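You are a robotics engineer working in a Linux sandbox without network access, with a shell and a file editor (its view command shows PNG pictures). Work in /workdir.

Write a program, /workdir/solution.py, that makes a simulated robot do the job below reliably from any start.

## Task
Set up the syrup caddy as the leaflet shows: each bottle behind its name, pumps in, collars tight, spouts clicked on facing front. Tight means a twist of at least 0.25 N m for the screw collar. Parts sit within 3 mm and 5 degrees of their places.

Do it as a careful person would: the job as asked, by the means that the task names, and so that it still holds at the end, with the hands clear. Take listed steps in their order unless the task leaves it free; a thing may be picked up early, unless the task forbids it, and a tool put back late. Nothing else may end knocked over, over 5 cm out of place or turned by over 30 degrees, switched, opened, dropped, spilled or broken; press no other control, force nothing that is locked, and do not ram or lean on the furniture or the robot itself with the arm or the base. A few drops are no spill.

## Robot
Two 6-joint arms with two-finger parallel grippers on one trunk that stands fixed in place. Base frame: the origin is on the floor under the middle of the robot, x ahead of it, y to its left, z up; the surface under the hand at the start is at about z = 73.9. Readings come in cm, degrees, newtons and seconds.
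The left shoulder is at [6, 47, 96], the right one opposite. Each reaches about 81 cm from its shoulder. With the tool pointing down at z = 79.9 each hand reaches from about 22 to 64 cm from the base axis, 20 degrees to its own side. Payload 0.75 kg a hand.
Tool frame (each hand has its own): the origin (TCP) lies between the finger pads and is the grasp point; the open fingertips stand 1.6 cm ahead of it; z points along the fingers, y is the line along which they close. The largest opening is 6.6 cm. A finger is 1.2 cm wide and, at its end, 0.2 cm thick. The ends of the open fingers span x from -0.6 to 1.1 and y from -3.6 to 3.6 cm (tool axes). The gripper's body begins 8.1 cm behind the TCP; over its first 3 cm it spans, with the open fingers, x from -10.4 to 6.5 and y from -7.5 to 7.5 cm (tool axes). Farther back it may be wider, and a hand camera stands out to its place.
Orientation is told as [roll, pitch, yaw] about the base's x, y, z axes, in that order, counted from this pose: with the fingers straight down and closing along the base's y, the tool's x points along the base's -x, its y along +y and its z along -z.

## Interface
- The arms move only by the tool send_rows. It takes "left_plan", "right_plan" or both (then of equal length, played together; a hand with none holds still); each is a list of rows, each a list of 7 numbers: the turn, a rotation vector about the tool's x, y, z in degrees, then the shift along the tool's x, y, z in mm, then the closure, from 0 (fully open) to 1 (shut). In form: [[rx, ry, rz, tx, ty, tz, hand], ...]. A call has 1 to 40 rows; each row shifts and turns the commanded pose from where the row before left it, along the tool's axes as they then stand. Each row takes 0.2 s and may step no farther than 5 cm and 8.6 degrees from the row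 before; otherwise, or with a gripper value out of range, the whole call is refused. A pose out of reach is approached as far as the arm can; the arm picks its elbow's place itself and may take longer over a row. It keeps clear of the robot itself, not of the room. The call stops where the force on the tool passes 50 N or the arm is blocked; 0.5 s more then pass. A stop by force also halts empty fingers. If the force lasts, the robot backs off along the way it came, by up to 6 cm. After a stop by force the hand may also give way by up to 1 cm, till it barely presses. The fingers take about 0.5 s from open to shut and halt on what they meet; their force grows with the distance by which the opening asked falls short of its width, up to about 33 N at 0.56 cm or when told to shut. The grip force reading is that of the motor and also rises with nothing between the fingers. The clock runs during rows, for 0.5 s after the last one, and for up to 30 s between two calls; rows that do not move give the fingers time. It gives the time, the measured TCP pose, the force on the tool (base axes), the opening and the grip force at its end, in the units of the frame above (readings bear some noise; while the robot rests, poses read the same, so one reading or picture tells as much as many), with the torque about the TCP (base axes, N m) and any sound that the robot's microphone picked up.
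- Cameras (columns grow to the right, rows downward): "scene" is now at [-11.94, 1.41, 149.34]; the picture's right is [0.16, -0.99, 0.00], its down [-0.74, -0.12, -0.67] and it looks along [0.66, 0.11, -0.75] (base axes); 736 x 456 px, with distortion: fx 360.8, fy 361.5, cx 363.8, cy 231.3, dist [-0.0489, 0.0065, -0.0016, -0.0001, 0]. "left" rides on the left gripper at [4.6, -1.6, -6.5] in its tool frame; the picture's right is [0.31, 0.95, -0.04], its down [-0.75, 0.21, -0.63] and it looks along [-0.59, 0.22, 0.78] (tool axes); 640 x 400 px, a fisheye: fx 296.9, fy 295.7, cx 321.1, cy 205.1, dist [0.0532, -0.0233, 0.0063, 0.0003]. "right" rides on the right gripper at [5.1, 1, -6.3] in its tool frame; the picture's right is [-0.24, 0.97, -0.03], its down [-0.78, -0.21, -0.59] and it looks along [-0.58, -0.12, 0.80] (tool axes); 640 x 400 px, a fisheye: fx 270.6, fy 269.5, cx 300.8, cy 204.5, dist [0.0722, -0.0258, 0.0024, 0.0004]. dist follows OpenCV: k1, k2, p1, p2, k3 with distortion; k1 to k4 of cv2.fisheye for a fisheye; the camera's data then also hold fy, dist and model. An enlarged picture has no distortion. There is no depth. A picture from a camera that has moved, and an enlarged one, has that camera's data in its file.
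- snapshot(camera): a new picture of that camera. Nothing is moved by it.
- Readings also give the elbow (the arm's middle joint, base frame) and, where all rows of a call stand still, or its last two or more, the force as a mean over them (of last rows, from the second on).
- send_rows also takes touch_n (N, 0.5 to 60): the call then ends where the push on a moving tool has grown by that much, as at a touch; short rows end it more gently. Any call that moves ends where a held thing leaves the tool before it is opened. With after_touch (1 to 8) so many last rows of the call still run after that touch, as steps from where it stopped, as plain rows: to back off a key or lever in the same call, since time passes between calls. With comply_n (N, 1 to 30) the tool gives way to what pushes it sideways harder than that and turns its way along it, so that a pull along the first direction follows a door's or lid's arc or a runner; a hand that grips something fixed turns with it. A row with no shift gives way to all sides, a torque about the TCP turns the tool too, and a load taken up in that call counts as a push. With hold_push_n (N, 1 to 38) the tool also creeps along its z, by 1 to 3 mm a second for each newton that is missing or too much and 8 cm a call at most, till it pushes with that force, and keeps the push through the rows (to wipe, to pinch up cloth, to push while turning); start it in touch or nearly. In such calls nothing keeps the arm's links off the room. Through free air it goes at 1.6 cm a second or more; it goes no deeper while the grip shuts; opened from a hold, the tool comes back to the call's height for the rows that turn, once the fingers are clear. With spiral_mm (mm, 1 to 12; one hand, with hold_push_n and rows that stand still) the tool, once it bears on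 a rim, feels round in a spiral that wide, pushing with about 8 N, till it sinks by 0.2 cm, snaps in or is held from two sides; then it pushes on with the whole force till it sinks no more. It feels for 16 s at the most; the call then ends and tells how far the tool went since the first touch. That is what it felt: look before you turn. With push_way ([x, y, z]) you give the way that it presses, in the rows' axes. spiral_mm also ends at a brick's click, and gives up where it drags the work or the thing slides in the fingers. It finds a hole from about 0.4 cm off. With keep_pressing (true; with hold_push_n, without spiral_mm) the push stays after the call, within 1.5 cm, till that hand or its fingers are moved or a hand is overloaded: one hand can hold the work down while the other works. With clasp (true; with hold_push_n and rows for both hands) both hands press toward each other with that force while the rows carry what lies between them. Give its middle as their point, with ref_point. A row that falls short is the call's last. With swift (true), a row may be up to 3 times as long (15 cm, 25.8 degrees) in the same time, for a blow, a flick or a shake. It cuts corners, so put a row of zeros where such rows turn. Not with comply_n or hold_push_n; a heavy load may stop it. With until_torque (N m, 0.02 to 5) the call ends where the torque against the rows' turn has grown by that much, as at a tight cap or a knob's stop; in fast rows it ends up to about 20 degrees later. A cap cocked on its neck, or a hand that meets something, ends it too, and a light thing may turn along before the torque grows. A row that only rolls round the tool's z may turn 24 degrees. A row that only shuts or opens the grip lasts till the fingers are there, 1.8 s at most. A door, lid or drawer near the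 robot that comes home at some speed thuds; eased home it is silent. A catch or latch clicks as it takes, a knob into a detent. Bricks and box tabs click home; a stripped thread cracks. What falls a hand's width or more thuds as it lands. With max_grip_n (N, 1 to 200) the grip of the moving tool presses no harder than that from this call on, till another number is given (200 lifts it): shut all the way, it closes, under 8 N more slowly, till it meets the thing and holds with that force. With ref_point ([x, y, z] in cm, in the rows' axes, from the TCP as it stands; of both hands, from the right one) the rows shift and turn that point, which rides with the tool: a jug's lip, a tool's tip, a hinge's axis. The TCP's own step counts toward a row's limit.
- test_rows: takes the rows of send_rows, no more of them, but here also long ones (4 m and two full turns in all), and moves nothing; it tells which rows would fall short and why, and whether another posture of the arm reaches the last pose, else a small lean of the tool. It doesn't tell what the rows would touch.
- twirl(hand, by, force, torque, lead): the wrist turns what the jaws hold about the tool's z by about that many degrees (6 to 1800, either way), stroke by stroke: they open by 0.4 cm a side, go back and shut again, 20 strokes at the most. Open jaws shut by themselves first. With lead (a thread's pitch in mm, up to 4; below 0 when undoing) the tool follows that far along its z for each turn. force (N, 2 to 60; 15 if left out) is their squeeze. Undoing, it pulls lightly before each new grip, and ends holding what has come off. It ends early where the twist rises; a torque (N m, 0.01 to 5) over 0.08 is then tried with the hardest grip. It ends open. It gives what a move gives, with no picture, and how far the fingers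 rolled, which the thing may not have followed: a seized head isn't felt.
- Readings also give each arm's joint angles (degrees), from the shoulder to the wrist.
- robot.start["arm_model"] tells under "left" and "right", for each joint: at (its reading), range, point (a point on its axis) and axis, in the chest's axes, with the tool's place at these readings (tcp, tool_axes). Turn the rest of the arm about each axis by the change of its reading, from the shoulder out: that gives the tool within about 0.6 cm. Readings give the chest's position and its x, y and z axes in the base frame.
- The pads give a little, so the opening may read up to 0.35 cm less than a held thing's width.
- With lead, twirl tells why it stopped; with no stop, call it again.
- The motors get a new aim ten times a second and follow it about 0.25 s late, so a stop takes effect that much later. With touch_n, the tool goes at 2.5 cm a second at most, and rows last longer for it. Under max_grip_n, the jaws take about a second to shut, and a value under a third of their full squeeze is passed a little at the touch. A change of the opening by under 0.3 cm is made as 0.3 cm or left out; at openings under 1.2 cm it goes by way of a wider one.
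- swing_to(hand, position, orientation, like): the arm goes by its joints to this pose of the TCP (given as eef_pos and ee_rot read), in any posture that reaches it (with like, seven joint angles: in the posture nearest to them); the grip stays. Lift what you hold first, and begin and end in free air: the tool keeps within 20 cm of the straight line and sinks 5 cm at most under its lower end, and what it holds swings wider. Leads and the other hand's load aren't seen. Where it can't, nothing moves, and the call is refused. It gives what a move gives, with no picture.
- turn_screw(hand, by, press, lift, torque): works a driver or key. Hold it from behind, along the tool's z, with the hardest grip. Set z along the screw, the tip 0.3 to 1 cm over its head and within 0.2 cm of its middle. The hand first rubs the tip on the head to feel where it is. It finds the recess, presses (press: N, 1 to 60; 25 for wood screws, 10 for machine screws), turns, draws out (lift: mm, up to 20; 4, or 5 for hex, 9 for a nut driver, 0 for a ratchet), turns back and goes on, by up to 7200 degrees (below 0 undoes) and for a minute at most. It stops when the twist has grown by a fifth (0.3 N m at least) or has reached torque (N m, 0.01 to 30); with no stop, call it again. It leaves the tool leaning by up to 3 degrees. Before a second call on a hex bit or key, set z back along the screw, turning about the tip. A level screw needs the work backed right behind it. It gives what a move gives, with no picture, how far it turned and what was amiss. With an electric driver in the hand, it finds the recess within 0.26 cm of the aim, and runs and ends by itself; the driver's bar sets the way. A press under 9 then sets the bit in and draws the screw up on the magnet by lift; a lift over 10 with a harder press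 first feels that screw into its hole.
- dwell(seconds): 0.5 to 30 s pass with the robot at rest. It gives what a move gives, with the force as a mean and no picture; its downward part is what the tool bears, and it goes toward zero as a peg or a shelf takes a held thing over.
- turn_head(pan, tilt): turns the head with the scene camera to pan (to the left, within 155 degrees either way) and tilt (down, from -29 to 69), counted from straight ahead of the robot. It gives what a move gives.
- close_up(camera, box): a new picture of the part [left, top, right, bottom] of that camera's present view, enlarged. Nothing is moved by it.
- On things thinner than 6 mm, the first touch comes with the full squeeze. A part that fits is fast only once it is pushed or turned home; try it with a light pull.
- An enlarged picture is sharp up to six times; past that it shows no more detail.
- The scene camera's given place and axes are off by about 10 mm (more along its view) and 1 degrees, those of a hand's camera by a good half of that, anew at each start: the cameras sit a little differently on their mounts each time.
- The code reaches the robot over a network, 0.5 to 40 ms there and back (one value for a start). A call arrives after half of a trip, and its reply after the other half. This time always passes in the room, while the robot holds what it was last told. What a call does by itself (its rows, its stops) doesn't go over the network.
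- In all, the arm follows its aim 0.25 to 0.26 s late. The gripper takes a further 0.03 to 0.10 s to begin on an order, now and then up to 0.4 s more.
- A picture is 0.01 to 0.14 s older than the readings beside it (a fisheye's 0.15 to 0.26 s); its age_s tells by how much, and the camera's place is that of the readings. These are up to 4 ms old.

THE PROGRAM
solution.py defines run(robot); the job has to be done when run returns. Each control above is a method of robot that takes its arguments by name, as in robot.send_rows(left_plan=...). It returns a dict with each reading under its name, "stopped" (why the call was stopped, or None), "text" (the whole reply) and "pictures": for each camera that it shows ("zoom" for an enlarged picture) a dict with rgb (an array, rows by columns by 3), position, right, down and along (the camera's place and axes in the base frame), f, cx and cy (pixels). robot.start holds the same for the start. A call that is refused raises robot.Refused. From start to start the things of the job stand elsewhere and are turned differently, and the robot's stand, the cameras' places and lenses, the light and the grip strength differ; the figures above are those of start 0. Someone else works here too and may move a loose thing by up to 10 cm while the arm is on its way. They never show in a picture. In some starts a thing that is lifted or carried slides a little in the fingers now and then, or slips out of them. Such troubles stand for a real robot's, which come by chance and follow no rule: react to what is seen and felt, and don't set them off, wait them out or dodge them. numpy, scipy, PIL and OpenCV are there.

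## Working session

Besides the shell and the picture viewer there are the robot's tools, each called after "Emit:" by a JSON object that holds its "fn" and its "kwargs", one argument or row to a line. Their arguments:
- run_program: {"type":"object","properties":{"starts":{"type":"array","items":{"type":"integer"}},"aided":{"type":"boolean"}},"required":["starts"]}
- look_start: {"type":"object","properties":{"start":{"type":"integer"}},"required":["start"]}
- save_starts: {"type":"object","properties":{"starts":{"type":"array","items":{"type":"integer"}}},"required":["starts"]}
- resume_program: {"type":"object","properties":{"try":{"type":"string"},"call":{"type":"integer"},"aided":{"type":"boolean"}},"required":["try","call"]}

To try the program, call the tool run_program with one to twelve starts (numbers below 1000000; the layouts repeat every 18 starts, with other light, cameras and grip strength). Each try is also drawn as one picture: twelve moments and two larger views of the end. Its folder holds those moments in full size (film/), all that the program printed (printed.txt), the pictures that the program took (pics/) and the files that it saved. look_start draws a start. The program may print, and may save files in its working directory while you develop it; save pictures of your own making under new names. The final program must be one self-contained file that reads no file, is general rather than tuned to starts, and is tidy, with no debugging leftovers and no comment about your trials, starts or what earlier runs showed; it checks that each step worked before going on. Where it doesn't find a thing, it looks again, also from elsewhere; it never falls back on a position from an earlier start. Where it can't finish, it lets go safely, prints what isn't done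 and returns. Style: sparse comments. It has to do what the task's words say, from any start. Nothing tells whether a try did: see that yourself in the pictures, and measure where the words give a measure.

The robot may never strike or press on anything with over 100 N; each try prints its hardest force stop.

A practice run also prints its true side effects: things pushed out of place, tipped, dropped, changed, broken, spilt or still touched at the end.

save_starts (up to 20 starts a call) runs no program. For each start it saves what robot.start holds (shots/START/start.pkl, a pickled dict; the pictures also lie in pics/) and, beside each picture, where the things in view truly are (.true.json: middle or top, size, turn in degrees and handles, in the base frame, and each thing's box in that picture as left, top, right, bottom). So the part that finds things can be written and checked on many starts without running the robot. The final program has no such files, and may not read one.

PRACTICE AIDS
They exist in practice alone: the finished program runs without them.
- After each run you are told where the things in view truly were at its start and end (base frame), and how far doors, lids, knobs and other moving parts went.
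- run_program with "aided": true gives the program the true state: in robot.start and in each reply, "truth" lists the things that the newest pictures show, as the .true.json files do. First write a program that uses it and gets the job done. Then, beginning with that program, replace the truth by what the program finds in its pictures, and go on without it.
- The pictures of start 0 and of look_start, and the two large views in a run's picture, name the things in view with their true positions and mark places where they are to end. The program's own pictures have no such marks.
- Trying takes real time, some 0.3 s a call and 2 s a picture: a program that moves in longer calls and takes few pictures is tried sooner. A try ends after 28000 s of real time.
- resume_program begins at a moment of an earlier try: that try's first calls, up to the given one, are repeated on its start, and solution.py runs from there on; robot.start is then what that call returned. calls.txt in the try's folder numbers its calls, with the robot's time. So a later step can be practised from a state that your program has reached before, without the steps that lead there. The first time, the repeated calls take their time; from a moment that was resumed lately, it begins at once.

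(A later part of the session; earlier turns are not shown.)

```bash
cd /workdir && ls -la . src dev && cat src/10_geom.py src/20_view.py
```

```text
.:
total 104
drwxr-xr-x  8 agent agent  4096 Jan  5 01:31 .
drwxr-xr-x 22 root  root   4096 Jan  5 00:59 ..
drwxr-xr-x  2 agent agent  4096 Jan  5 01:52 dev
-rw-r--r--  1 agent agent   820 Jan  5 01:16 mont.py
drwxr-xr-x  2 agent agent  4096 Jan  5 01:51 pics
drwxr-xr-x 19 agent agent  4096 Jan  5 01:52 runs
drwxr-xr-x 40 agent agent  4096 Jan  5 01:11 shots
-rw-r--r--  1 agent agent 55443 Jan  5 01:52 solution.py
drwxr-xr-x  2 agent agent  4096 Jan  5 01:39 src
drwxr-xr-x  3 agent agent  4096 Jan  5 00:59 start0
-rw-r--r--  1 agent agent   918 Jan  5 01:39 t.py
-rw-r--r--  1 agent agent  1763 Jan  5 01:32 t2.py
-rw-r--r--  1 agent agent   706 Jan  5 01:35 t3.py

dev:
total 193628
drwxr-xr-x 2 agent agent     4096 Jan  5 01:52 .
drwxr-xr-x 8 agent agent     4096 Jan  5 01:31 ..
-rw-r--r-- 1 agent agent     1766 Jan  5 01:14 arm0.py
-rw-r--r-- 1 agent agent      981 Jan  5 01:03 base0.py
-rw-r--r-- 1 agent agent      878 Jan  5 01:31 caddy_p.py
-rw-r--r-- 1 agent agent     3573 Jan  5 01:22 exp1.py
-rw-r--r-- 1 agent agent      450 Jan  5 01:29 finger_p.py
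-rw-r--r-- 1 agent agent     2516 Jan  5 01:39 fit_parts.py
-rw-r--r-- 1 agent agent     3875 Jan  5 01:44 hooks.py
-rw-r--r-- 1 agent agent     9993 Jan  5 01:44 job1.py
-rw-r--r-- 1 agent agent     2206 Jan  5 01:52 job2.py
-rw-r--r-- 1 agent agent     1346 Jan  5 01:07 kin0.py
-rw-r--r-- 1 agent agent      158 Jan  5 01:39 load.py
-rw-r--r-- 1 agent agent      360 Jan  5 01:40 main1.py
-rw-r--r-- 1 agent agent      227 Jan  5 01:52 main2.py
-rw-r--r-- 1 agent agent   126458 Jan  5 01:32 meas.pkl
-rw-r--r-- 1 agent agent 99031243 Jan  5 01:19 obs.pkl
-rw-r--r-- 1 agent agent 99029515 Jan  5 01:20 obs2.pkl
-rw-r--r-- 1 agent agent     1593 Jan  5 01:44 ov.py
-rw-r--r-- 1 agent agent     3481 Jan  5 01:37 parts_p.py
-rw-r--r-- 1 agent agent     3783 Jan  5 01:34 viz.py

src:
total 60
drwxr-xr-x 2 agent agent  4096 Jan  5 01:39 .
drwxr-xr-x 8 agent agent  4096 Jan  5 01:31 ..
-rw-r--r-- 1 agent agent  1491 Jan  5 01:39 10_geom.py
-rw-r--r-- 1 agent agent  6456 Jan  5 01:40 20_view.py
-rw-r--r-- 1 agent agent  8385 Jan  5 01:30 30_fit.py
-rw-r--r-- 1 agent agent  5341 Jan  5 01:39 35_shapes.py
-rw-r--r-- 1 agent agent 11182 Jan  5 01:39 40_arm.py
-rw-r--r-- 1 agent agent  6287 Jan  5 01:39 50_eyes.py
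import functools
import itertools

import cv2
import numpy as np
from scipy.optimize import least_squares
from scipy.spatial import ConvexHull
from scipy.spatial.transform import Rotation

DEG = np.pi / 180
UP = np.array([0.0, 0.0, 1.0])
DOWN_TOOL = np.diag([-1.0, 1.0, -1.0])


def turn(v):
    return cv2.Rodrigues(np.array(v, float))[0]


def turn_of(R):
    return Rotation.from_matrix(R).as_rotvec()


def about_z(degrees):
    return turn(UP * degrees * DEG)


def unit(v):
    return v / (np.linalg.norm(v, axis=-1, keepdims=True) + 1e-12)


def norm(v):
    return float(np.linalg.norm(v))


def wrap(angle, period=360.0):
    return (angle + period / 2) % period - period / 2


def pose(p=(0, 0, 0), R=None):
    T = np.eye(4)
    T[:3, 3] = p
    if R is not None:
        T[:3, :3] = R
    return T


def inv(T):
    return np.linalg.inv(T)


def apply(T, points):
    return np.asarray(points, float) @ T[:3, :3].T + T[:3, 3]


def step(x):
    """The small motion given by three shifts and a rotation vector."""
    return pose(x[:3], turn(x[3:6]))


def scaled(s):
    return np.diag([s, s, s, 1.0])


def shifted(T, by):
    return pose(by) @ T


def yaw_of(T):
    return np.arctan2(T[1, 0] - T[0, 1], T[0, 0] + T[1, 1]) / DEG


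def lean_of(T):
    return np.arccos(np.clip(T[2, 2], -1, 1)) / DEG


def tool(yaw, tilt=0.0):
    """Tool axes with the fingers tilted from straight down toward the heading yaw."""
    return about_z(yaw) @ turn([0, -tilt * DEG, 0]) @ DOWN_TOOL
class View:
    """A picture with its lens; T is the camera's pose as the robot tells it."""

    def __init__(self, pic):
        self.rgb = np.asarray(pic["rgb"], np.float32)
        self.h, self.w = self.rgb.shape[:2]
        self.f = np.array([pic["f"], pic.get("fy", pic["f"])])
        self.c = np.array([pic["cx"], pic["cy"]])
        self.model, self.dist = pic.get("model"), pic.get("dist")
        u, _, vt = np.linalg.svd(np.array([pic["right"], pic["down"], pic["along"]]).T)
        self.T = pose(pic["position"], u @ vt)
        self.smooth = cv2.GaussianBlur(self.rgb, (0, 0), 0.8)
        self.fields = {}
        self.usable = np.zeros((self.h, self.w), np.uint8)
        self.usable[3:-3, 3:-3] = 1
        if self.model == "fisheye":
            v, u = np.mgrid[:self.h, :self.w]
            radius = np.hypot(u - self.c[0], v - self.c[1])
            lit = radius[self.smooth.max(2) > 25]
            self.usable[radius > np.percentile(lit, 99.9) - 6] = 0

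    def project(self, P):
        x, y, z = P[..., 0], P[..., 1], P[..., 2]
        k = self.dist
        if self.model == "fisheye":
            r = np.hypot(x, y) + 1e-9
            t = np.minimum(np.arctan2(r, z), 1.6)
            t2 = t * t
            g = t * (1 + t2 * (k[0] + t2 * (k[1] + t2 * (k[2] + t2 * k[3])))) / r
            a, b = x * g, y * g
        else:
            z = np.maximum(z, 1e-3)
            a, b = x / z, y / z
            if k is not None:
                r2 = np.minimum(a * a + b * b, 4.0)
                g = 1 + r2 * (k[0] + r2 * (k[1] + r2 * k[4]))
                a, b = (a * g + 2 * k[2] * a * b + k[3] * (r2 + 2 * a * a),
                        b * g + 2 * k[3] * a * b + k[2] * (r2 + 2 * b * b))
        return np.stack([a, b], -1) * self.f + self.c

    def rays(self, uv):
        ab = (np.asarray(uv, float) - self.c) / self.f
        if self.model == "fisheye":
            k, r = self.dist, np.linalg.norm(ab, axis=-1, keepdims=True) + 1e-9
            t = r
            for _ in range(8):
                t2 = t * t
                t = r / (1 + t2 * (k[0] + t2 * (k[1] + t2 * (k[2] + t2 * k[3]))))
            return np.concatenate([ab / r * np.sin(t), np.cos(t)], -1)
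        P = np.concatenate([ab, np.ones_like(ab[..., :1])], -1)
        if self.dist is not None:
            for _ in range(8):
                P[..., :2] += (uv - self.project(P)) / self.f
        return unit(P)

    def sees(self, uv):
        u, v = np.rint(np.clip(uv, 0, [self.w - 1, self.h - 1])).astype(int).T
        return self.usable[v, u].T > 0

    def sample(self, uv, image=None):
        image = self.smooth if image is None else image
        flat = np.clip(uv, -9, 9999).reshape(-1, 2).astype(np.float32)
        grid = np.resize(flat, (-(-len(flat) // 512), 512, 2))
        out = cv2.remap(image, grid, None, cv2.INTER_LINEAR, borderMode=cv2.BORDER_REPLICATE)
        return out.reshape(-1, *image.shape[2:])[:len(flat)].reshape(*uv.shape[:-1], *image.shape[2:])


class Hull:
    def __init__(self, corners):
        self.planes = np.unique(ConvexHull(corners).equations.round(6), axis=0)

    def span(self, eye, d, skin):
        """Where the rays eye + t d enter and leave the solid, grown by skin."""
        rate = d @ self.planes[:, :3].T + 1e-12
        t = (skin - self.planes[:, 3] - self.planes[:, :3] @ eye) / rate
        return np.where(rate < 0, t, -np.inf).max(1), np.where(rate > 0, t, np.inf).min(1)

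    def distance(self, points):
        return (points @ self.planes[:, :3].T + self.planes[:, 3]).max(1)


def box(low, high):
    return Hull(list(itertools.product(*zip(low, high))))


class Drum:
    def __init__(self, r, z0, z1):
        self.r, self.slab = r, box([-r, -r, z0], [r, r, z1])

    def span(self, eye, d, skin):
        enter, leave = self.slab.span(eye, d, skin)
        a = (d[:, :2] ** 2).sum(1) + 1e-12
        b = d[:, :2] @ eye[:2] / a
        root = np.sqrt(np.maximum(b * b - (eye[:2] @ eye[:2] - (self.r + skin) ** 2) / a, 0))
        return np.maximum(enter, -b - root), np.minimum(leave, -b + root)

    def distance(self, points):
        return np.maximum(self.slab.distance(points), np.hypot(*points[:, :2].T) - self.r)


def hidden(solids, eye, points, skin):
    out = np.zeros(len(points), bool)
    for solid in solids:
        enter, leave = solid.span(eye, points - eye, skin)
        out |= (enter < leave) & (enter < 1) & (leave > 0)
    return out


# An edge is a set of rows: point, tangent, outward direction, kind, weight.
ANY, LIGHT, DARK, TINT = 0, 1, 2, 3


def edge(points, tangent, outward, kind, weight):
    rows = np.zeros((len(points), 11))
    rows[:, :3], rows[:, 3:6], rows[:, 6:9], rows[:, 9], rows[:, 10] = points, tangent, outward, kind, weight
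    return rows


def line(a, b, n, outward=(0, 0, 0), kind=ANY, weight=1.0):
    a, b = np.array(a, float), np.array(b, float)
    return edge(a + np.outer((np.arange(n) + 0.7) / (n + 0.4), b - a), unit(b - a), outward, kind, weight)


def frame(corners, counts, kind=ANY, weight=1.0):
    c = np.array(corners, float)
    return np.vstack([line(c[i - 1], c[i], counts[i % 2], unit((c[i - 1] + c[i]) / 2 - c.mean(0)), kind, weight)
                      for i in range(4)])


def ring(r, z, n, kind=ANY, weight=1.0, half=0, eye=None):
    """A circle round the axis; half 1 keeps the arc whose wall faces the eye, -1 the other."""
    t = np.arange(n) * 2 * np.pi / n
    out = np.stack([np.cos(t), np.sin(t), 0 * t], 1)
    rows = edge(out * r + UP * z, np.cross(UP, out), out, kind, weight)
    return rows[half * (out @ eye - r) > 0] if half else rows


def rod(a, b, r, eye, n, kind=ANY, weight=1.0):
    """The two outlines of a round rod."""
    a, b = np.array(a, float), np.array(b, float)
    axis = unit(b - a)
    to_eye = eye - a - axis * ((eye - a) @ axis)
    c = min(r / norm(to_eye), 1.0)
    sides = [unit(to_eye) * c + s * np.cross(axis, unit(to_eye)) * np.sqrt(1 - c * c) for s in (-1, 1)]
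    return np.vstack([line(a + r * o, b + r * o, n, o, kind, weight) for o in sides])


def dome(centre, r, eye, n, kind=ANY, weight=1.0, way=UP):
    """The outline of the half of a ball that faces the given way."""
    sight = unit(eye - centre)
    across = unit(np.cross(sight, way))
    t = (np.arange(n) + 0.5) * 2 * np.pi / n
    out = np.outer(np.cos(t), across) + np.outer(np.sin(t), np.cross(sight, across))
    return edge(centre + r * out, np.cross(sight, out), out, kind, weight)[out @ way > 0]
```

```bash
cd /workdir && cat src/30_fit.py src/35_shapes.py
```

```text
class Outline:
    """The visible edge points of a shape that stands at M in a camera's frame."""

    def __init__(self, view, shape, M, others=()):
        eye = inv(M)[:3, 3]
        rows = shape.edges(eye)
        rows = rows[~hidden(shape.solids, eye, rows[:, :3], -0.04)]
        self.total = max(rows[:, 10].sum(), 1e-6)
        P = apply(M, rows[:, :3])
        keep = view.sees(view.project(P)) & (P[:, 2] > 0.5)
        for other, N in others:
            N = inv(N)
            keep &= ~hidden(other.solids, N[:3, 3], apply(N, P), 0.08)
        rows = rows[keep]
        self.view, self.points, self.kind, self.weight = view, rows[:, :3], rows[:, 9], rows[:, 10]
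        self.uv = view.project(P[keep])
        self.tangent = unit(view.project(apply(M, self.points + 0.01 * rows[:, 3:6])) - self.uv)
        self.normal = self.tangent[:, ::-1] * [1, -1]
        outward = view.project(apply(M, self.points + 0.01 * rows[:, 6:9])) - self.uv
        self.normal[(outward * self.normal).sum(1) < 0] *= -1

    def scan(self, reach):
        """Edge strength, 0 to 1, at each pixel across the outline."""
        t = np.arange(-reach - 2, reach + 3.0)
        at = self.uv[:, None] + t[:, None] * self.normal[:, None]
        colour = np.mean([self.view.sample(at + k * self.tangent[:, None]) for k in (-2, -1, 0, 1, 2)], 0)
        inner, outer = colour[:, :-2], colour[:, 2:]
        slope = np.linalg.norm(inner - outer, axis=2)
        contrast = np.linalg.norm(np.log((inner + 30) / (outer + 30)), axis=2)[:, 1:-1]
        kind = self.kind[:, None]
        whiter = inner.min(2) - outer.min(2)
        slope[(kind == LIGHT) & (whiter < 0)] = 0
        slope[(kind == TINT) & (whiter > 0)] = 0
        slope[(kind == DARK) & (inner.max(2) > outer.max(2))] = 0
        a, b, c = slope[:, :-2], slope[:, 1:-1], slope[:, 2:]
        peak = (b > a) & (b >= c) & (contrast > 0.035)
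        self.offset = t[2:-2] + np.clip(0.5 * (a - c) / np.minimum(a - 2 * b + c, -1e-9), -0.5, 0.5)
        self.strength = np.where(peak, contrast / (contrast + 0.1), 0)

    def moved(self, M):
        return ((self.view.project(apply(M, self.points)) - self.uv) * self.normal).sum(1)

    def match(self, moved, width):
        """For each point the likeliest edge of the picture, and how well it agrees."""
        good = self.strength * np.exp(-0.5 * ((self.offset - moved[:, None]) / width) ** 2)
        best = good.argmax(1)
        rows = np.arange(len(best))
        return self.offset[rows, best], good[rows, best]


def outlines(sights, reach):
    """sights: (view, shape, pose in the camera, weight); those of no weight only hide others."""
    found = []
    for i, (view, shape, M, weight) in enumerate(sights):
        if weight > 0:
            o = Outline(view, shape, M, [s[1:3] for j, s in enumerate(sights) if j != i and s[0] is view])
            o.index, o.weight, o.total = i, o.weight * weight, o.total * weight
            if len(o.points):
                o.scan(reach)
                found.append(o)
    return found


def slopes(sights, x, spread, lines):
    """How far the outlines have moved at x, and how they move with each parameter's spread."""
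    def moved(y):
        now = sights(y)
        return np.concatenate([o.moved(now[o.index][2]) for o in lines])

    base = moved(x)
    J = np.zeros((len(base), len(x)))
    for k in np.flatnonzero(spread):
        J[:, k] = (moved(x + np.eye(len(x))[k] * spread[k] * 1e-3) - base) * 1e3
    return base, J


class Fit:
    """Moves parameters x (zero beforehand, give or take spread) till the shapes' edges lie on the pictures'."""

    def __init__(self, sights, spread, x=None, widths=(5, 3, 2, 1.3, 1.0)):
        spread = np.asarray(spread, float)
        x = np.zeros(len(spread)) if x is None else np.array(x, float)
        safe = np.where(spread > 0, spread, 1)
        self.x, self.score, self.seen, self.scores, self.doubt = x, 0.0, 0.0, {}, np.diag(spread ** 2)
        for width in widths:
            lines = outlines(sights(x), int(2.5 * width + 2))
            if not lines:
                return
            _, J = slopes(sights, x, spread, lines)
            weight = np.concatenate([o.weight for o in lines])
            cuts = np.cumsum([len(o.weight) for o in lines])[:-1]
            dz = np.zeros(len(x))
            for _ in range(6):
                pairs = [o.match(m, width) for o, m in zip(lines, np.split(J @ dz, cuts))]
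                offset, good = map(np.concatenate, zip(*pairs))
                w = weight * good / (1.5 * width) ** 2
                H = J.T @ (J * w[:, None]) + np.eye(len(x))
                dz = np.linalg.solve(H, J.T @ (w * offset) - x / safe * (spread > 0))
            x = x + dz * spread
        self.x = x
        self.score = float(weight @ good / weight.sum())
        self.seen = float(weight.sum() / sum(o.total for o in lines))
        self.scores = {o.index: float(o.weight @ p[1] / o.weight.sum()) for o, p in zip(lines, pairs)}
        self.cover = {o.index: float(o.weight.sum() / o.total) for o in lines}
        self.doubt = np.linalg.inv(H) * np.outer(spread, spread)
        self.strain = float(np.sum((x / safe * (spread > 0)) ** 2))


def edge_field(view, blur):
    """Per pixel: the doubled direction of colour edges, and the ways in which it gets whiter and brighter."""
    if blur not in view.fields:
        def slope(a):
            return [cv2.Sobel(a, cv2.CV_32F, *d, scale=0.25) for d in ((1, 0), (0, 1))]

        colour = np.log(cv2.GaussianBlur(view.rgb, (0, 0), 1.1) + 30)
        gx, gy = slope(colour)
        xx, yy, xy = (gx * gx).sum(2), (gy * gy).sum(2), (gx * gy).sum(2)
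        maps = [(xx - yy) / (xx + yy + 0.006), 2 * xy / (xx + yy + 0.006)]
        for level in (colour.min(2), colour.max(2)):
            gx, gy = slope(level)
            size = np.hypot(gx, gy)
            maps += [g * size / (size * size + 0.005) for g in (gx, gy)]
        view.fields[blur] = np.dstack([cv2.GaussianBlur(m * view.usable, (0, 0), blur) * view.usable for m in maps])
    return view.fields[blur]


def sweep(sights, x, reach, blur, keep):
    """The best-looking parameters on a grid round x; reach tells how far each one is varied."""
    axes = list(reach)
    now = sights(x)
    nudged = [sights(x + np.eye(len(x))[k] * reach[k] * 0.01) for k in axes]
    lines = outlines(now, 1)
    if not lines:
        return []
    flows = [np.stack([o.view.project(apply(n[o.index][2], o.points)) - o.uv for n in nudged], 0) * 100 for o in lines]
    pixels = np.sqrt((np.concatenate(flows, 1) ** 2).sum(2).mean(1))
    counts = np.ceil(pixels / (1.3 * blur))
    counts = np.ceil(counts * min(1.0, (30000 / np.prod(2 * counts + 1)) ** (1 / len(axes))))
    trials = np.array(list(itertools.product(*[np.linspace(-1, 1, int(2 * n + 1)) for n in counts])), np.float32)
    total = np.zeros(len(trials))
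    for o, flow in zip(lines, flows):
        field = edge_field(o.view, blur)
        (nx, ny), kind = o.normal.T, o.kind
        white, dark = (kind == TINT) * 1.0 - (kind == LIGHT), kind == DARK
        plain = np.where(kind == ANY, 1.0, 0.5)
        wanted = np.stack([plain * (nx * nx - ny * ny), plain * 2 * nx * ny,
                           white * nx, white * ny, dark * nx, dark * ny], 1) * o.weight[:, None]
        for i in range(len(wanted)):
            u, v = np.clip(o.uv[i] + trials @ flow[:, i] + 0.5, 0, [o.view.w - 1, o.view.h - 1]).astype(int).T
            total += field[v, u] @ wanted[i]
    total /= sum(o.weight.sum() for o in lines)
    best = []
    for _ in range(keep):
        i = total.argmax()
        if total[i] <= 0:
            break
        y = np.array(x, float)
        y[axes] += trials[i] * [reach[k] for k in axes]
        best.append((total[i], y))
        total[np.linalg.norm((trials - trials[i]) * pixels, axis=1) < 2.5 * blur] = 0
    return best


def search(sights, spread, reach, starts=None, blur=2.0, keep=3):
    """A fit that begins with a sweep from each of the starts."""
    starts = [np.zeros(len(spread))] if starts is None else [np.array(x, float) for x in starts]
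    found = sorted((c for x in starts for c in sweep(sights, x, reach, blur, keep)), key=lambda c: -c[0])
    begin = [x for value, x in found[:keep] if value > 0.6 * found[0][0]] or starts[:1]
    return max((Fit(sights, spread, x, (4, 2.5, 1.5, 1.0)) for x in begin), key=lambda fit: fit.score)
# Shapes in cm at their nominal size. The caddy's and the stand's x points away from their front.
POCKET_PITCH, POCKET_FLOOR, POCKET_RIM = 7.82, 0.85, 4.96
NECK_TOP, STEM_TOP, NIB_TOP, TUBE_END = 11.6, 2.1, 3.5, -9.8
TRAY_FLOOR, RACK_X, RACK_TOP = 0.8, 6.6, 11.2


def level_frame(x0, x1, y0, y1, z, counts, kind=ANY, weight=1.0):
    return frame([[x0, y0, z], [x0, y1, z], [x1, y1, z], [x1, y0, z]], counts, kind, weight)


def upright_frame(x, y0, y1, z0, z1, counts, kind):
    return frame([[x, y0, z0], [x, y1, z0], [x, y1, z1], [x, y0, z1]], counts, kind)


class Shape:
    def edges(self, eye):
        return self.rows


class Finger(Shape):
    solids = [Hull([[0.86, 0, 1.6], [0.86, 0.22, 1.6], [-0.12, 0, 1.6], [-0.12, 0.22, 1.6], [-3.2, 0.8, -7],
                    [1.1, 0.8, -7], [1.9, 2.4, -3.5], [-1.9, 2.4, -3.5], [1.9, 2.4, -7]]),
              box([-2.1, 1.7, -8], [1.8, 3.5, -2.2])]
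    rows = np.vstack([line([0.86, 0, 1.6], [-0.12, 0, 1.6], 8, [0, -0.3, 1], DARK),
                      line([-0.12, 0, 1.6], [-2.11, 0.54, -4], 16, [-1, 0, 0], DARK),
                      line([0.86, 0.22, 1.6], [1.55, 1.68, -1.8], 16, [0.5, 1, 0], DARK)])


class Caddy(Shape):
    def __init__(self):
        self.solids = [box([-4.55, -12.1, 0], [4.55, 12.1, 0.87])]
        rows = [level_frame(-4.55, 4.55, -12.1, 12.1, z, (12, 30), ANY, w) for z, w in ((0, 0.3), (0.87, 0.6))]
        for y in (-POCKET_PITCH, 0, POCKET_PITCH):
            self.solids.append(box([-3.11, y - 3.11, 0], [3.11, y + 3.11, POCKET_RIM]))
            rows += [level_frame(-a, a, y - a, y + a, POCKET_RIM, (8, 8), kind, 0.6)
                     for a, kind in ((3.11, LIGHT), (2.875, DARK))]
            rows += [line([i, y + j, 0.87], [i, y + j, POCKET_RIM], 4, weight=0.3)
                     for i in (-3.11, 3.11) for j in (-3.11, 3.11)]
            rows.append(upright_frame(-3.15, y - 2.7, y + 2.7, 1.6, 4.18, (5, 9), TINT))
        self.rows = np.vstack(rows)


class Stand(Shape):
    solids = [box([-10, -11, 0], [10, 11, TRAY_FLOOR - 0.2]), box([5, -9.5, 8.85], [8.2, 9.5, RACK_TOP - 0.15]),
              box([5.7, 7, 0], [7.5, 9, 9]), box([5.7, -9, 0], [7.5, -7, 9])]
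    rows = np.vstack([level_frame(-10, 10, -11, 11, z, (20, 20)) for z in (0, 1.1)]
                     + [level_frame(5, 8.2, -9.5, 9.5, z, (4, 20)) for z in (8.85, RACK_TOP)]
                     + [line([x, y, 1], [x, y, 8.85], 6) for x in (5.7, 7.5) for y in (-9, -7, 7, 9)])


class Bottle(Shape):
    solids = [Hull([[i * x, j * y, z] for i in (-1, 1) for j in (-1, 1) for x, y in ((2.5, 2.15), (2.15, 2.5))
                    for z in (0.2, 8.9)]), Drum(1.2, 8, NECK_TOP)]

    def edges(self, eye):
        rows = [ring(1.35, NECK_TOP, 24, LIGHT, 1, -1, eye), ring(0.85, NECK_TOP, 24, DARK),
                rod([0, 0, 10.4], [0, 0, 11.3], 1.33, eye, 3, LIGHT, 0.5), ring(1.25, 10.03, 24, LIGHT, 0.7, 1, eye)]
        for R in map(about_z, (0, 90, 180, 270)):
            x, y, _ = eye @ R
            face = []
            if x > 4.5:
                face += [upright_frame(2.5, -2.12, 2.12, 4.66, 7.47, (5, 8), LIGHT),
                         line([2.44, -2.2, 0.08], [2.44, 2.2, 0.08], 6, weight=0.5)]
            if x < 2.5:
                face.append(line([2.44, -2.2, 9.1], [2.44, 2.2, 9.1], 7))
            if (x > 2.5) != (y > 2.5):
                corner = rod([2.15, 2.15, 0.3], [2.15, 2.15, 8.8], 0.35, eye @ R, 12)
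                face.append(corner[corner[:, 6] + corner[:, 7] > 0])
            rows += [edge(*(f[:, k:k + 3] @ R.T for k in (0, 3, 6)), f[:, 9], f[:, 10]) for f in face]
        return np.vstack(rows)


class Pump(Shape):
    solids = [Drum(1.2, 0, 0.12), Drum(0.7, -2, STEM_TOP), Drum(0.4, 0, 3.3), Drum(0.25, TUBE_END, 0)]

    def edges(self, eye):
        return np.vstack([ring(1.2, 0.12, 28, LIGHT, 1, -1, eye), ring(1.2, 0.04, 28, LIGHT, 1, 1, eye),
                          rod(UP * 0.4, UP * STEM_TOP, 0.7, eye, 7, LIGHT), ring(0.7, STEM_TOP, 16, LIGHT, 0.7, -1, eye),
                          rod(UP * 2.4, UP * 3.1, 0.4, eye, 3, LIGHT), dome(UP * 3.1, 0.4, eye, 14, LIGHT),
                          rod(UP * -9.4, UP * -3, 0.25, eye, 14, ANY, 0.5),
                          dome(UP * (TUBE_END + 0.25), 0.25, eye, 8, ANY, 0.5, -UP)])


class Collar(Shape):
    solids = [Drum(1.71, 0, 1.69)]

    def edges(self, eye):
        return np.vstack([ring(1.71, 1.69, 36, DARK, 1, -1, eye), ring(1.71, 1.69, 36, ANY, 0.5, 1, eye),
                          ring(0.76, 1.69, 20, ANY, 0.7), rod(UP * 0.1, UP * 1.6, 1.75, eye, 5, DARK, 0.7),
                          ring(1.76, 0, 36, DARK, 0.6, 1, eye)])


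class Spout(Shape):
    solids = [Drum(1.4, 1.38, 2.45), Drum(0.8, 0, 1.4), box([0, -0.25, 1.75], [3.9, 0.25, 2.25])]

    def edges(self, eye):
        return np.vstack([ring(1.4, 2.45, 32, DARK, 1, -1, eye), rod(UP * 1.38, UP * 2.45, 1.4, eye, 4, DARK),
                          ring(1.4, 1.38, 32, DARK, 0.5, 1, eye), rod(UP * 0, UP * 1.38, 0.8, eye, 4, DARK),
                          ring(0.8, 0, 16, DARK, 0.7, 1, eye), rod([1.5, 0, 2.05], [3.65, 0, 1.95], 0.35, eye, 10, DARK),
                          dome(np.array([4, 0, 1.35]), 0.35, eye, 10, DARK, 0.7, np.array([0.5, 0, -1]))])


FINGER, CADDY, STAND, BOTTLE, PUMP, COLLAR, SPOUT = Finger(), Caddy(), Stand(), Bottle(), Pump(), Collar(), Spout()
```

```bash
cd /workdir && cat src/40_arm.py src/50_eyes.py
```

```text
class Trouble(Exception):
    """A step has not worked."""


def eased(length, speed):
    """The share of a way that is behind after each row, for a gentle start and stop."""
    for n in itertools.count(1):
        k = np.arange(n)
        steps = np.minimum(speed, np.minimum(0.6 * (k + 1) ** 1.5, 0.12 * (n - k) ** 2))
        if steps.sum() >= length:
            return np.cumsum(steps) / steps.sum()


class Chain:
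    """The kinematics of one arm, from the model that the robot gives."""

    USED = [0, 1, 3, 4, 5, 6]

    def __init__(self, model, chest):
        self.at, self.limits = np.radians(model["at"])[self.USED], np.radians(model["range"])[self.USED]
        self.points = np.array(model["point"])[self.USED] + chest
        self.axes = unit(np.array(model["axis"])[self.USED])
        u, _, vt = np.linalg.svd(np.array(model["tool_axes"]).T)
        self.home = pose(np.array(model["tcp"]) + chest, u @ vt)
        self.shoulder = self.points[1]

    def frames(self, q):
        T, points, axes = np.eye(4), [], []
        for point, axis, angle in zip(self.points, self.axes, q - self.at):
            points.append(T[:3, :3] @ point + T[:3, 3])
            axes.append(T[:3, :3] @ axis)
            R = turn(axis * angle)
            T = T @ pose(point - R @ point, R)
        return T @ self.home, np.array(points), np.array(axes)

    def forward(self, q):
        return self.frames(q)[0]

    def jacobian(self, q):
        T, points, axes = self.frames(q)
        return T, np.vstack([np.cross(axes, T[:3, 3] - points).T, axes.T])

    def weight_torques(self, q, load=0.0):
        """A rough reckoning of what the joints bear, in N m."""
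        T, points, axes = self.frames(q)
        tip = T[:3, 3]
        masses = [(1, 0.8, (points[1] + 2 * points[2]) / 3), (2, 0.7, (points[2] + points[4]) / 2),
                  (4, 0.75, (points[4] + tip) / 2), (5, 0.1, apply(T, [-8, 0, -10])), (5, load, tip)]
        lever = sum(kg * (at - points) * (np.arange(6) <= last)[:, None] for last, kg, at in masses)
        return 0.0981 * (lever[:, 0] * axes[:, 1] - lever[:, 1] * axes[:, 0])

    def inverse(self, goal, q):
        """The joint angles near q that give the pose, or None."""
        q, scale = np.array(q, float), np.array([1, 1, 1, 20, 20, 20])
        for _ in range(40):
            T, J = self.jacobian(q)
            miss = np.r_[goal[:3, 3] - T[:3, 3], turn_of(goal[:3, :3] @ T[:3, :3].T)] * scale
            if np.abs(miss).max() < 1e-3:
                return q
            J = J * scale[:, None]
            dq = np.linalg.solve(J.T @ J + 0.05 * np.eye(6), J.T @ miss)
            q += dq * min(1.0, 0.35 / np.abs(dq).max())
        return None

    def ease(self, q):
        """Degrees by which the posture keeps off the joints' ends, a straight elbow and a straight wrist."""
        ends = min((q - self.limits[:, 0]).min(), (self.limits[:, 1] - q).min())
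        return min(ends - 6 * DEG, q[2] - 16 * DEG, q[4] - 12 * DEG) / DEG


class Arm:
    """Moves the true tool pose; cal holds joint offsets, the joints' flex and the camera's offset on its mount."""

    SAG = -np.array([0, 0.15, 0.14, 1.2, 0.7, 0]) * DEG
    FRICTION = np.array([0.15, 0.05, 0.4, 0.12, 0.15, 0.15]) * DEG
    LOAD_FRICTION = np.array([0, 0.095, 0, 0, 0, 0]) * DEG
    FLEX = np.array([0, 0, 0, -0.2, -0.5, 0]) * DEG

    def __init__(self, robot, hand):
        self.robot, self.hand = robot, hand
        start = robot.start
        self.side = 1 if hand == "left" else -1
        self.chain = Chain(start["arm_model"][hand], np.array(start["chest position"]))
        self.cal = np.zeros(18)
        self.closure = self.load = 0.0
        self.read(start)
        self.aim = self.q.copy()
        self.mount = inv(self.told) @ View(start["pictures"][hand]).T

    def read(self, reply):
        def get(name):
            return reply[self.hand + "_" + name]

        R = Rotation.from_euler("xyz", get("ee_rot"), degrees=True).as_matrix() @ DOWN_TOOL
        self.told = pose(get("eef_pos"), R)
        rough = np.radians(get("joint angles"))[Chain.USED]
        fine = self.chain.inverse(self.told, rough)
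        self.q = rough if fine is None or np.abs(fine - rough).max() > DEG else fine
        self.gap, self.force, self.moment = get("finger_gap"), np.array(get("force")), np.array(get("moment"))
        self.reply = reply
        return reply

    def bend(self, q, cal=None):
        cal = self.cal if cal is None else cal
        return cal[:6] + (self.FLEX + cal[6:12]) * self.chain.weight_torques(q, self.load)

    @property
    def T(self):
        return self.chain.forward(self.q + self.bend(self.q))

    def camera(self, q, cal):
        return self.chain.forward(q + self.bend(q, cal)) @ step(cal[12:]) @ self.mount

    def heading(self, point):
        way = point - self.chain.shoulder
        return np.arctan2(way[1], way[0]) / DEG

    def solve(self, T, near=None):
        """The readings at which the tool truly has the pose T, or None."""
        if near is None:
            near = np.array([self.heading(apply(T, -20 * UP)) * DEG * self.chain.axes[0, 2], 0.2, 1.6, 0, 1.1, 0])
            now, _, axes = self.chain.frames(near)
            near[5] = wrap(yaw_of(T[:3, :3] @ now[:3, :3].T)) * DEG * np.sign(axes[5, 2])
        q = self.chain.inverse(T, near)
        if q is None:
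            return None
        q = q - self.bend(q - self.bend(q))
        return q if self.chain.ease(q) > 0 else None

    def ease(self, *poses):
        """The least ease of the postures along a row of poses."""
        q, least = None, np.inf
        for T in poses:
            q = self.solve(T, q)
            if q is None:
                return -1.0
            least = min(least, self.chain.ease(q))
        return least

    def lead(self, q, way=0):
        """How far the aim must lie off q to hold each joint (way 0) or to keep it moving (way 1 or -1)."""
        torque = self.chain.weight_torques(q, self.load)
        return self.SAG * torque + way * (self.FRICTION + self.LOAD_FRICTION * np.abs(torque))

    def swing(self, q):
        """Goes by the joints; afterwards the pose that the robot aims at is known again."""
        self.aim = q + self.lead(q)
        T = self.chain.forward(self.aim)
        angles = Rotation.from_matrix(T[:3, :3] @ DOWN_TOOL).as_euler("xyz", degrees=True)
        try:
            self.read(self.robot.swing_to(hand=self.hand, position=T[:3, 3].tolist(), orientation=angles.tolist(),
                                          like=np.insert(self.aim / DEG, 2, 0).tolist()))
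        except self.robot.Refused:
            self.aim = self.q + self.lead(self.q)

    def send(self, aims, rest=0, **options):
        rows, last = [], self.chain.forward(self.aim)
        for aim in aims:
            T = self.chain.forward(aim)
            move = inv(last) @ T
            spin = turn_of(move[:3, :3])
            n = int(max(norm(move[:3, 3]) / 4.8, norm(spin) / DEG / 8.4)) + 1
            rows += [[*spin / n / DEG, *turn(-spin * i / n) @ move[:3, 3] * 10 / n] for i in range(n)]
            last, self.aim = T, aim
        rows = [[*map(float, row), float(self.closure)] for row in rows + [[0] * 6] * rest]
        for i in range(0, len(rows), 40):
            reply = self.read(self.robot.send_rows(**{self.hand + "_plan": rows[i:i + 40]}, **options))
            if reply["stopped"] or any("out of reach" in key for key in reply):
                self.swing(self.q)
                raise Trouble(f"the {self.hand} arm was stopped: {reply['stopped'] or 'out of reach'}")

    def follow(self, path, relax=True):
        """Leads each joint by its friction along the path, then takes the lead off so that nothing creeps."""
        aims, turned, way = [], self.q.copy(), np.zeros(6)
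        for q in path:
            moves = (np.abs(q - turned) > 0.06 * DEG) | ((q - turned) * way > 0)
            way, turned = np.where(moves, np.sign(q - turned), way), np.where(moves, q, turned)
            aims.append(q + self.lead(q, way))
        self.send(aims + aims[-1:] + [path[-1] + self.lead(path[-1], way * (0.4 if relax else 1))])

    def plan(self, poses, speed):
        """Readings along straight lines through the poses, speed in cm a row."""
        poses = [self.T] + list(poses)
        spins = [turn_of(b[:3, :3] @ a[:3, :3].T) for a, b in zip(poses, poses[1:])]
        lengths = [max(norm(b[:3, 3] - a[:3, 3]), 0.5 * norm(w) / DEG, 1e-3) for a, b, w in zip(poses, poses[1:], spins)]
        marks = np.r_[0, np.cumsum(lengths)]
        path, q = [], self.q
        for at in eased(marks[-1], speed) * marks[-1]:
            i = min(np.searchsorted(marks, at) - 1, len(lengths) - 1)
            t, a, b = (at - marks[i]) / lengths[i], poses[i], poses[i + 1]
            q = self.solve(pose(a[:3, 3] + t * (b[:3, 3] - a[:3, 3]), turn(t * spins[i]) @ a[:3, :3]), q)
            if q is None:
                raise Trouble(f"the {self.hand} arm cannot reach {b[:3, 3].round()}")
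            path.append(q)
        return path

    def move(self, *poses, speed=3.8, within=None):
        self.follow(self.plan(poses, speed))
        if within:
            self.settle(poses[-1], within)

    def travel(self, goal):
        """Turns all joints evenly to the goal, through free air."""
        q = self.solve(goal)
        if q is None:
            raise Trouble(f"the {self.hand} arm cannot reach {goal[:3, 3].round()}")
        length = max(norm(goal[:3, 3] - self.T[:3, 3]), 0.55 * np.abs(q - self.q).max() / DEG)
        self.follow([self.q + t * (q - self.q) for t in eased(length, 3.8)])
        self.swing(q)

    def settle(self, goal, within, point=(0, 0, 0), tries=5):
        """Works a point of the tool onto its goal, joint by joint, against their friction. Only in free air."""
        extra = np.zeros(6)
        for _ in range(tries):
            T = self.T
            at = apply(T, point)
            miss = np.r_[apply(goal, point) - at, turn_of(goal[:3, :3] @ T[:3, :3].T)]
            scale = 1 / np.array([within, within, 2 * within, *[0.5 * DEG + 0.1 * within] * 3])
            if norm((miss * scale)[:3]) < 1 and norm((miss * scale)[3:]) < 1:
                return
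            J = self.chain.jacobian(self.q)[1]
            J[:3] += np.cross(J[3:].T, at - T[:3, 3]).T
            J, miss = J * scale[:, None], miss * scale

            def use(joints):
                dq = np.zeros(6)
                dq[joints] = np.linalg.lstsq(J[:, joints], miss, rcond=None)[0]
                return norm(J @ dq - miss) ** 2 + norm(J * 0.08 * DEG * (dq != 0)) ** 2, dq

            choices = [list(c) for n in range(1, 7) for c in itertools.combinations(range(6), n)]
            dq = min(map(use, choices), key=lambda c: c[0])[1]
            wanted, way = self.q + dq, np.sign(dq)
            aim = wanted + extra + self.lead(wanted, way)
            self.send([aim - 0.4 * dq, aim, aim, wanted + 0.5 * extra + self.lead(wanted, 0.4 * way)])
            extra = np.clip(extra + 0.5 * (wanted - self.q), -0.4 * DEG, 0.4 * DEG)

    def jaws(self, gap, **options):
        self.closure = float(np.clip(1 - gap / 6.6, 0, 1))
        self.send([], rest=1, **options)
class Thing:
    def __init__(self, name, shape, T):
        self.name, self.shape, self.T = name, shape, T

    @property
    def at(self):
        return self.T[:3, 3]


class Shot:
    """A picture, its camera's true pose, and the poses of the fingers that may hide something in it."""

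    def __init__(self, view, T, fingers):
        self.view, self.T, self.fingers = view, T, fingers
        self.back = inv(T)

    def pixel(self, points):
        return self.view.project(apply(self.back, points))

    def on_level(self, uv, z):
        rays = self.view.rays(uv) @ self.T[:3, :3].T
        return self.T[:3, 3] + rays * (z - self.T[2, 3]) / rays[..., 2:]


def finger_poses(T, gap):
    return [T @ np.diag([1.0, side, 1, 1]) @ pose([0, gap / 2, 0]) for side in (-1, 1)]


class Eyes:
    """Takes pictures, measures things in them, and works out the errors of the arms and cameras from the caddy."""

    SCENE_SPREAD = np.array([0.8, 0.8, 1.5, 0.015, 0.015, 0.015])
    ARM_SPREAD = np.r_[np.array([0.8, 0.8, 0.6, 2.5, 1.5, 2.5, 0, 0.05, 0.05, 0.5, 0.4, 0]) * DEG,
                       0.03, 0.03, 0.05, 0.005, 0.005, 0.004]
    STANCE_SPREAD = np.array([4, 4, 0.2])

    def __init__(self, robot, arms):
        self.robot, self.arms = robot, arms
        self.scene_error, self.size, self.table = np.zeros(6), 1.0, 73.9
        self.stances, self.sightings = [], []

    def face(self, pan, tilt):
        self.robot.turn_head(pan=pan, tilt=tilt)
        self.whole = View(self.robot.snapshot(camera="scene")["pictures"]["scene"])
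        self.lenses = {arm: View(self.robot.start["pictures"][arm.hand]) for arm in self.arms}

    def enlarged(self, camera, lens, T, point, half, aspect):
        P = apply(inv(T), point)
        size = np.array([lens.w, lens.h])
        extent = half * lens.f[0] / (norm(P) if lens.model == "fisheye" else P[2]) * np.array([1, aspect])
        extent *= min(1.0, (size / 2 / extent).min())
        middle = np.clip(lens.project(P), extent, size - extent)
        corners = [int(v) for v in np.rint(np.r_[middle - extent, middle + extent])]
        return View(self.robot.close_up(camera=camera, box=corners)["pictures"]["zoom"])

    def scene(self, point, half):
        view = self.enlarged("scene", self.whole, self.whole.T @ step(self.scene_error), point, half, 0.62)
        return Shot(view, view.T @ step(self.scene_error), [F for arm in self.arms for F in finger_poses(arm.T, arm.gap)])

    def hand(self, arm, point=None, half=None):
        T = arm.camera(arm.q, arm.cal)
        if point is None:
            view = View(self.robot.snapshot(camera=arm.hand)["pictures"][arm.hand])
        else:
            view = self.enlarged(arm.hand, self.lenses[arm], T, point, half, 1.0)
        return Shot(view, T, finger_poses(arm.T, arm.gap))

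    def measure(self, things, shots, spread, reach=None, screens=(), pivot=None, **options):
        """Fits things as one body, moved about the pivot; the fit's move takes them to where they are seen."""
        pivot = things[0].T if pivot is None else pivot
        size, back = scaled(self.size), inv(pivot)
        hiding = [(s.view, FINGER, s.back @ F, 0) for s in shots for F in s.fingers]
        hiding += [(s.view, t.shape, s.back @ t.T @ size, 0) for s in shots for t in screens if t not in things]

        def sights(x):
            move = pivot @ step(x) @ back
            return [(s.view, t.shape, s.back @ move @ t.T @ size, 1) for s in shots for t in things] + hiding

        fit = search(sights, spread, reach, **options) if reach else Fit(sights, spread, **options)
        fit.move = pivot @ step(fit.x) @ back
        fit.T = fit.move @ things[0].T
        return fit

    def find_fingers(self, arm, views):
        """Sets the camera's place on the hand by the outlines of the open fingers."""
        def sights(x):
            return [(view, FINGER, F, 1) for view, gap in views for F in finger_poses(inv(arm.mount @ step(x)), gap)]

        fit = search(sights, [0.4, 0.4, 0.8, 0.007, 0.007, 0.007], {0: 1.3, 1: 1.3, 2: 0.7},
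                     [[0, 0, z, 0, 0, 0] for z in (0, -1.4, 1.4)], blur=3, keep=4)
        if fit.score < 0.5:
            raise Trouble(f"the {arm.hand} camera does not show its fingers")
        arm.mount = arm.mount @ step(fit.x)

    def note(self, shot, fit, arm=None):
        """Keeps where the caddy, in its latest stance, lay in a picture."""
        seen = shot.back @ fit.T
        seen[:3, 3] /= self.size
        floor = np.diag([0.03, 0.03, 0.03, 0.002, 0.002, 0.002]) ** 2
        trust = np.linalg.cholesky(np.linalg.inv(fit.doubt + floor)).T
        self.sightings.append((len(self.stances) - 1, arm, arm.q if arm else shot.view.T, inv(seen), trust))

    def calibrate(self):
        """Gives the caddy's latest pose."""
        spread = np.r_[0.7, 0.04, self.SCENE_SPREAD, self.ARM_SPREAD, self.ARM_SPREAD,
                       np.tile(self.STANCE_SPREAD, len(self.stances))]

        def unpack(z):
            x = z * spread
            stances = [pose([*T[:2, 3] + d[:2], 73.9 + x[0]], about_z(yaw_of(T) + d[2] / DEG))
                       for T, d in zip(self.stances, x[44:].reshape(-1, 3))]
            return 1.01 + x[1], x[2:8], dict(zip(self.arms, (x[8:26], x[26:44]))), stances

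        @functools.lru_cache(maxsize=200)
        def camera(i, errors):
            _, arm, reading, _, _ = self.sightings[i]
            return inv(arm.camera(reading, np.array(errors)) if arm else reading @ step(errors))

        def misses(z):
            size, scene_error, cals, stances = unpack(z)
            out = [z]
            for i, (stance, arm, _, seen, trust) in enumerate(self.sightings):
                M = camera(i, tuple(cals[arm] if arm else scene_error)) @ stances[stance]
                M[:3, 3] /= size
                M = seen @ M
                miss = trust @ np.r_[M[:3, 3], cv2.Rodrigues(M[:3, :3])[0].ravel()]
                out.append(miss / (1 + miss @ miss / 16) ** 0.3)
            return np.concatenate(out)

        z = least_squares(misses, np.zeros(len(spread)), method="lm", ftol=1e-4).x
        self.size, self.scene_error, cals, stances = unpack(z)
        self.table = stances[-1][2, 3]
        for arm in self.arms:
            arm.cal = cals[arm]
        return stances[-1]
```

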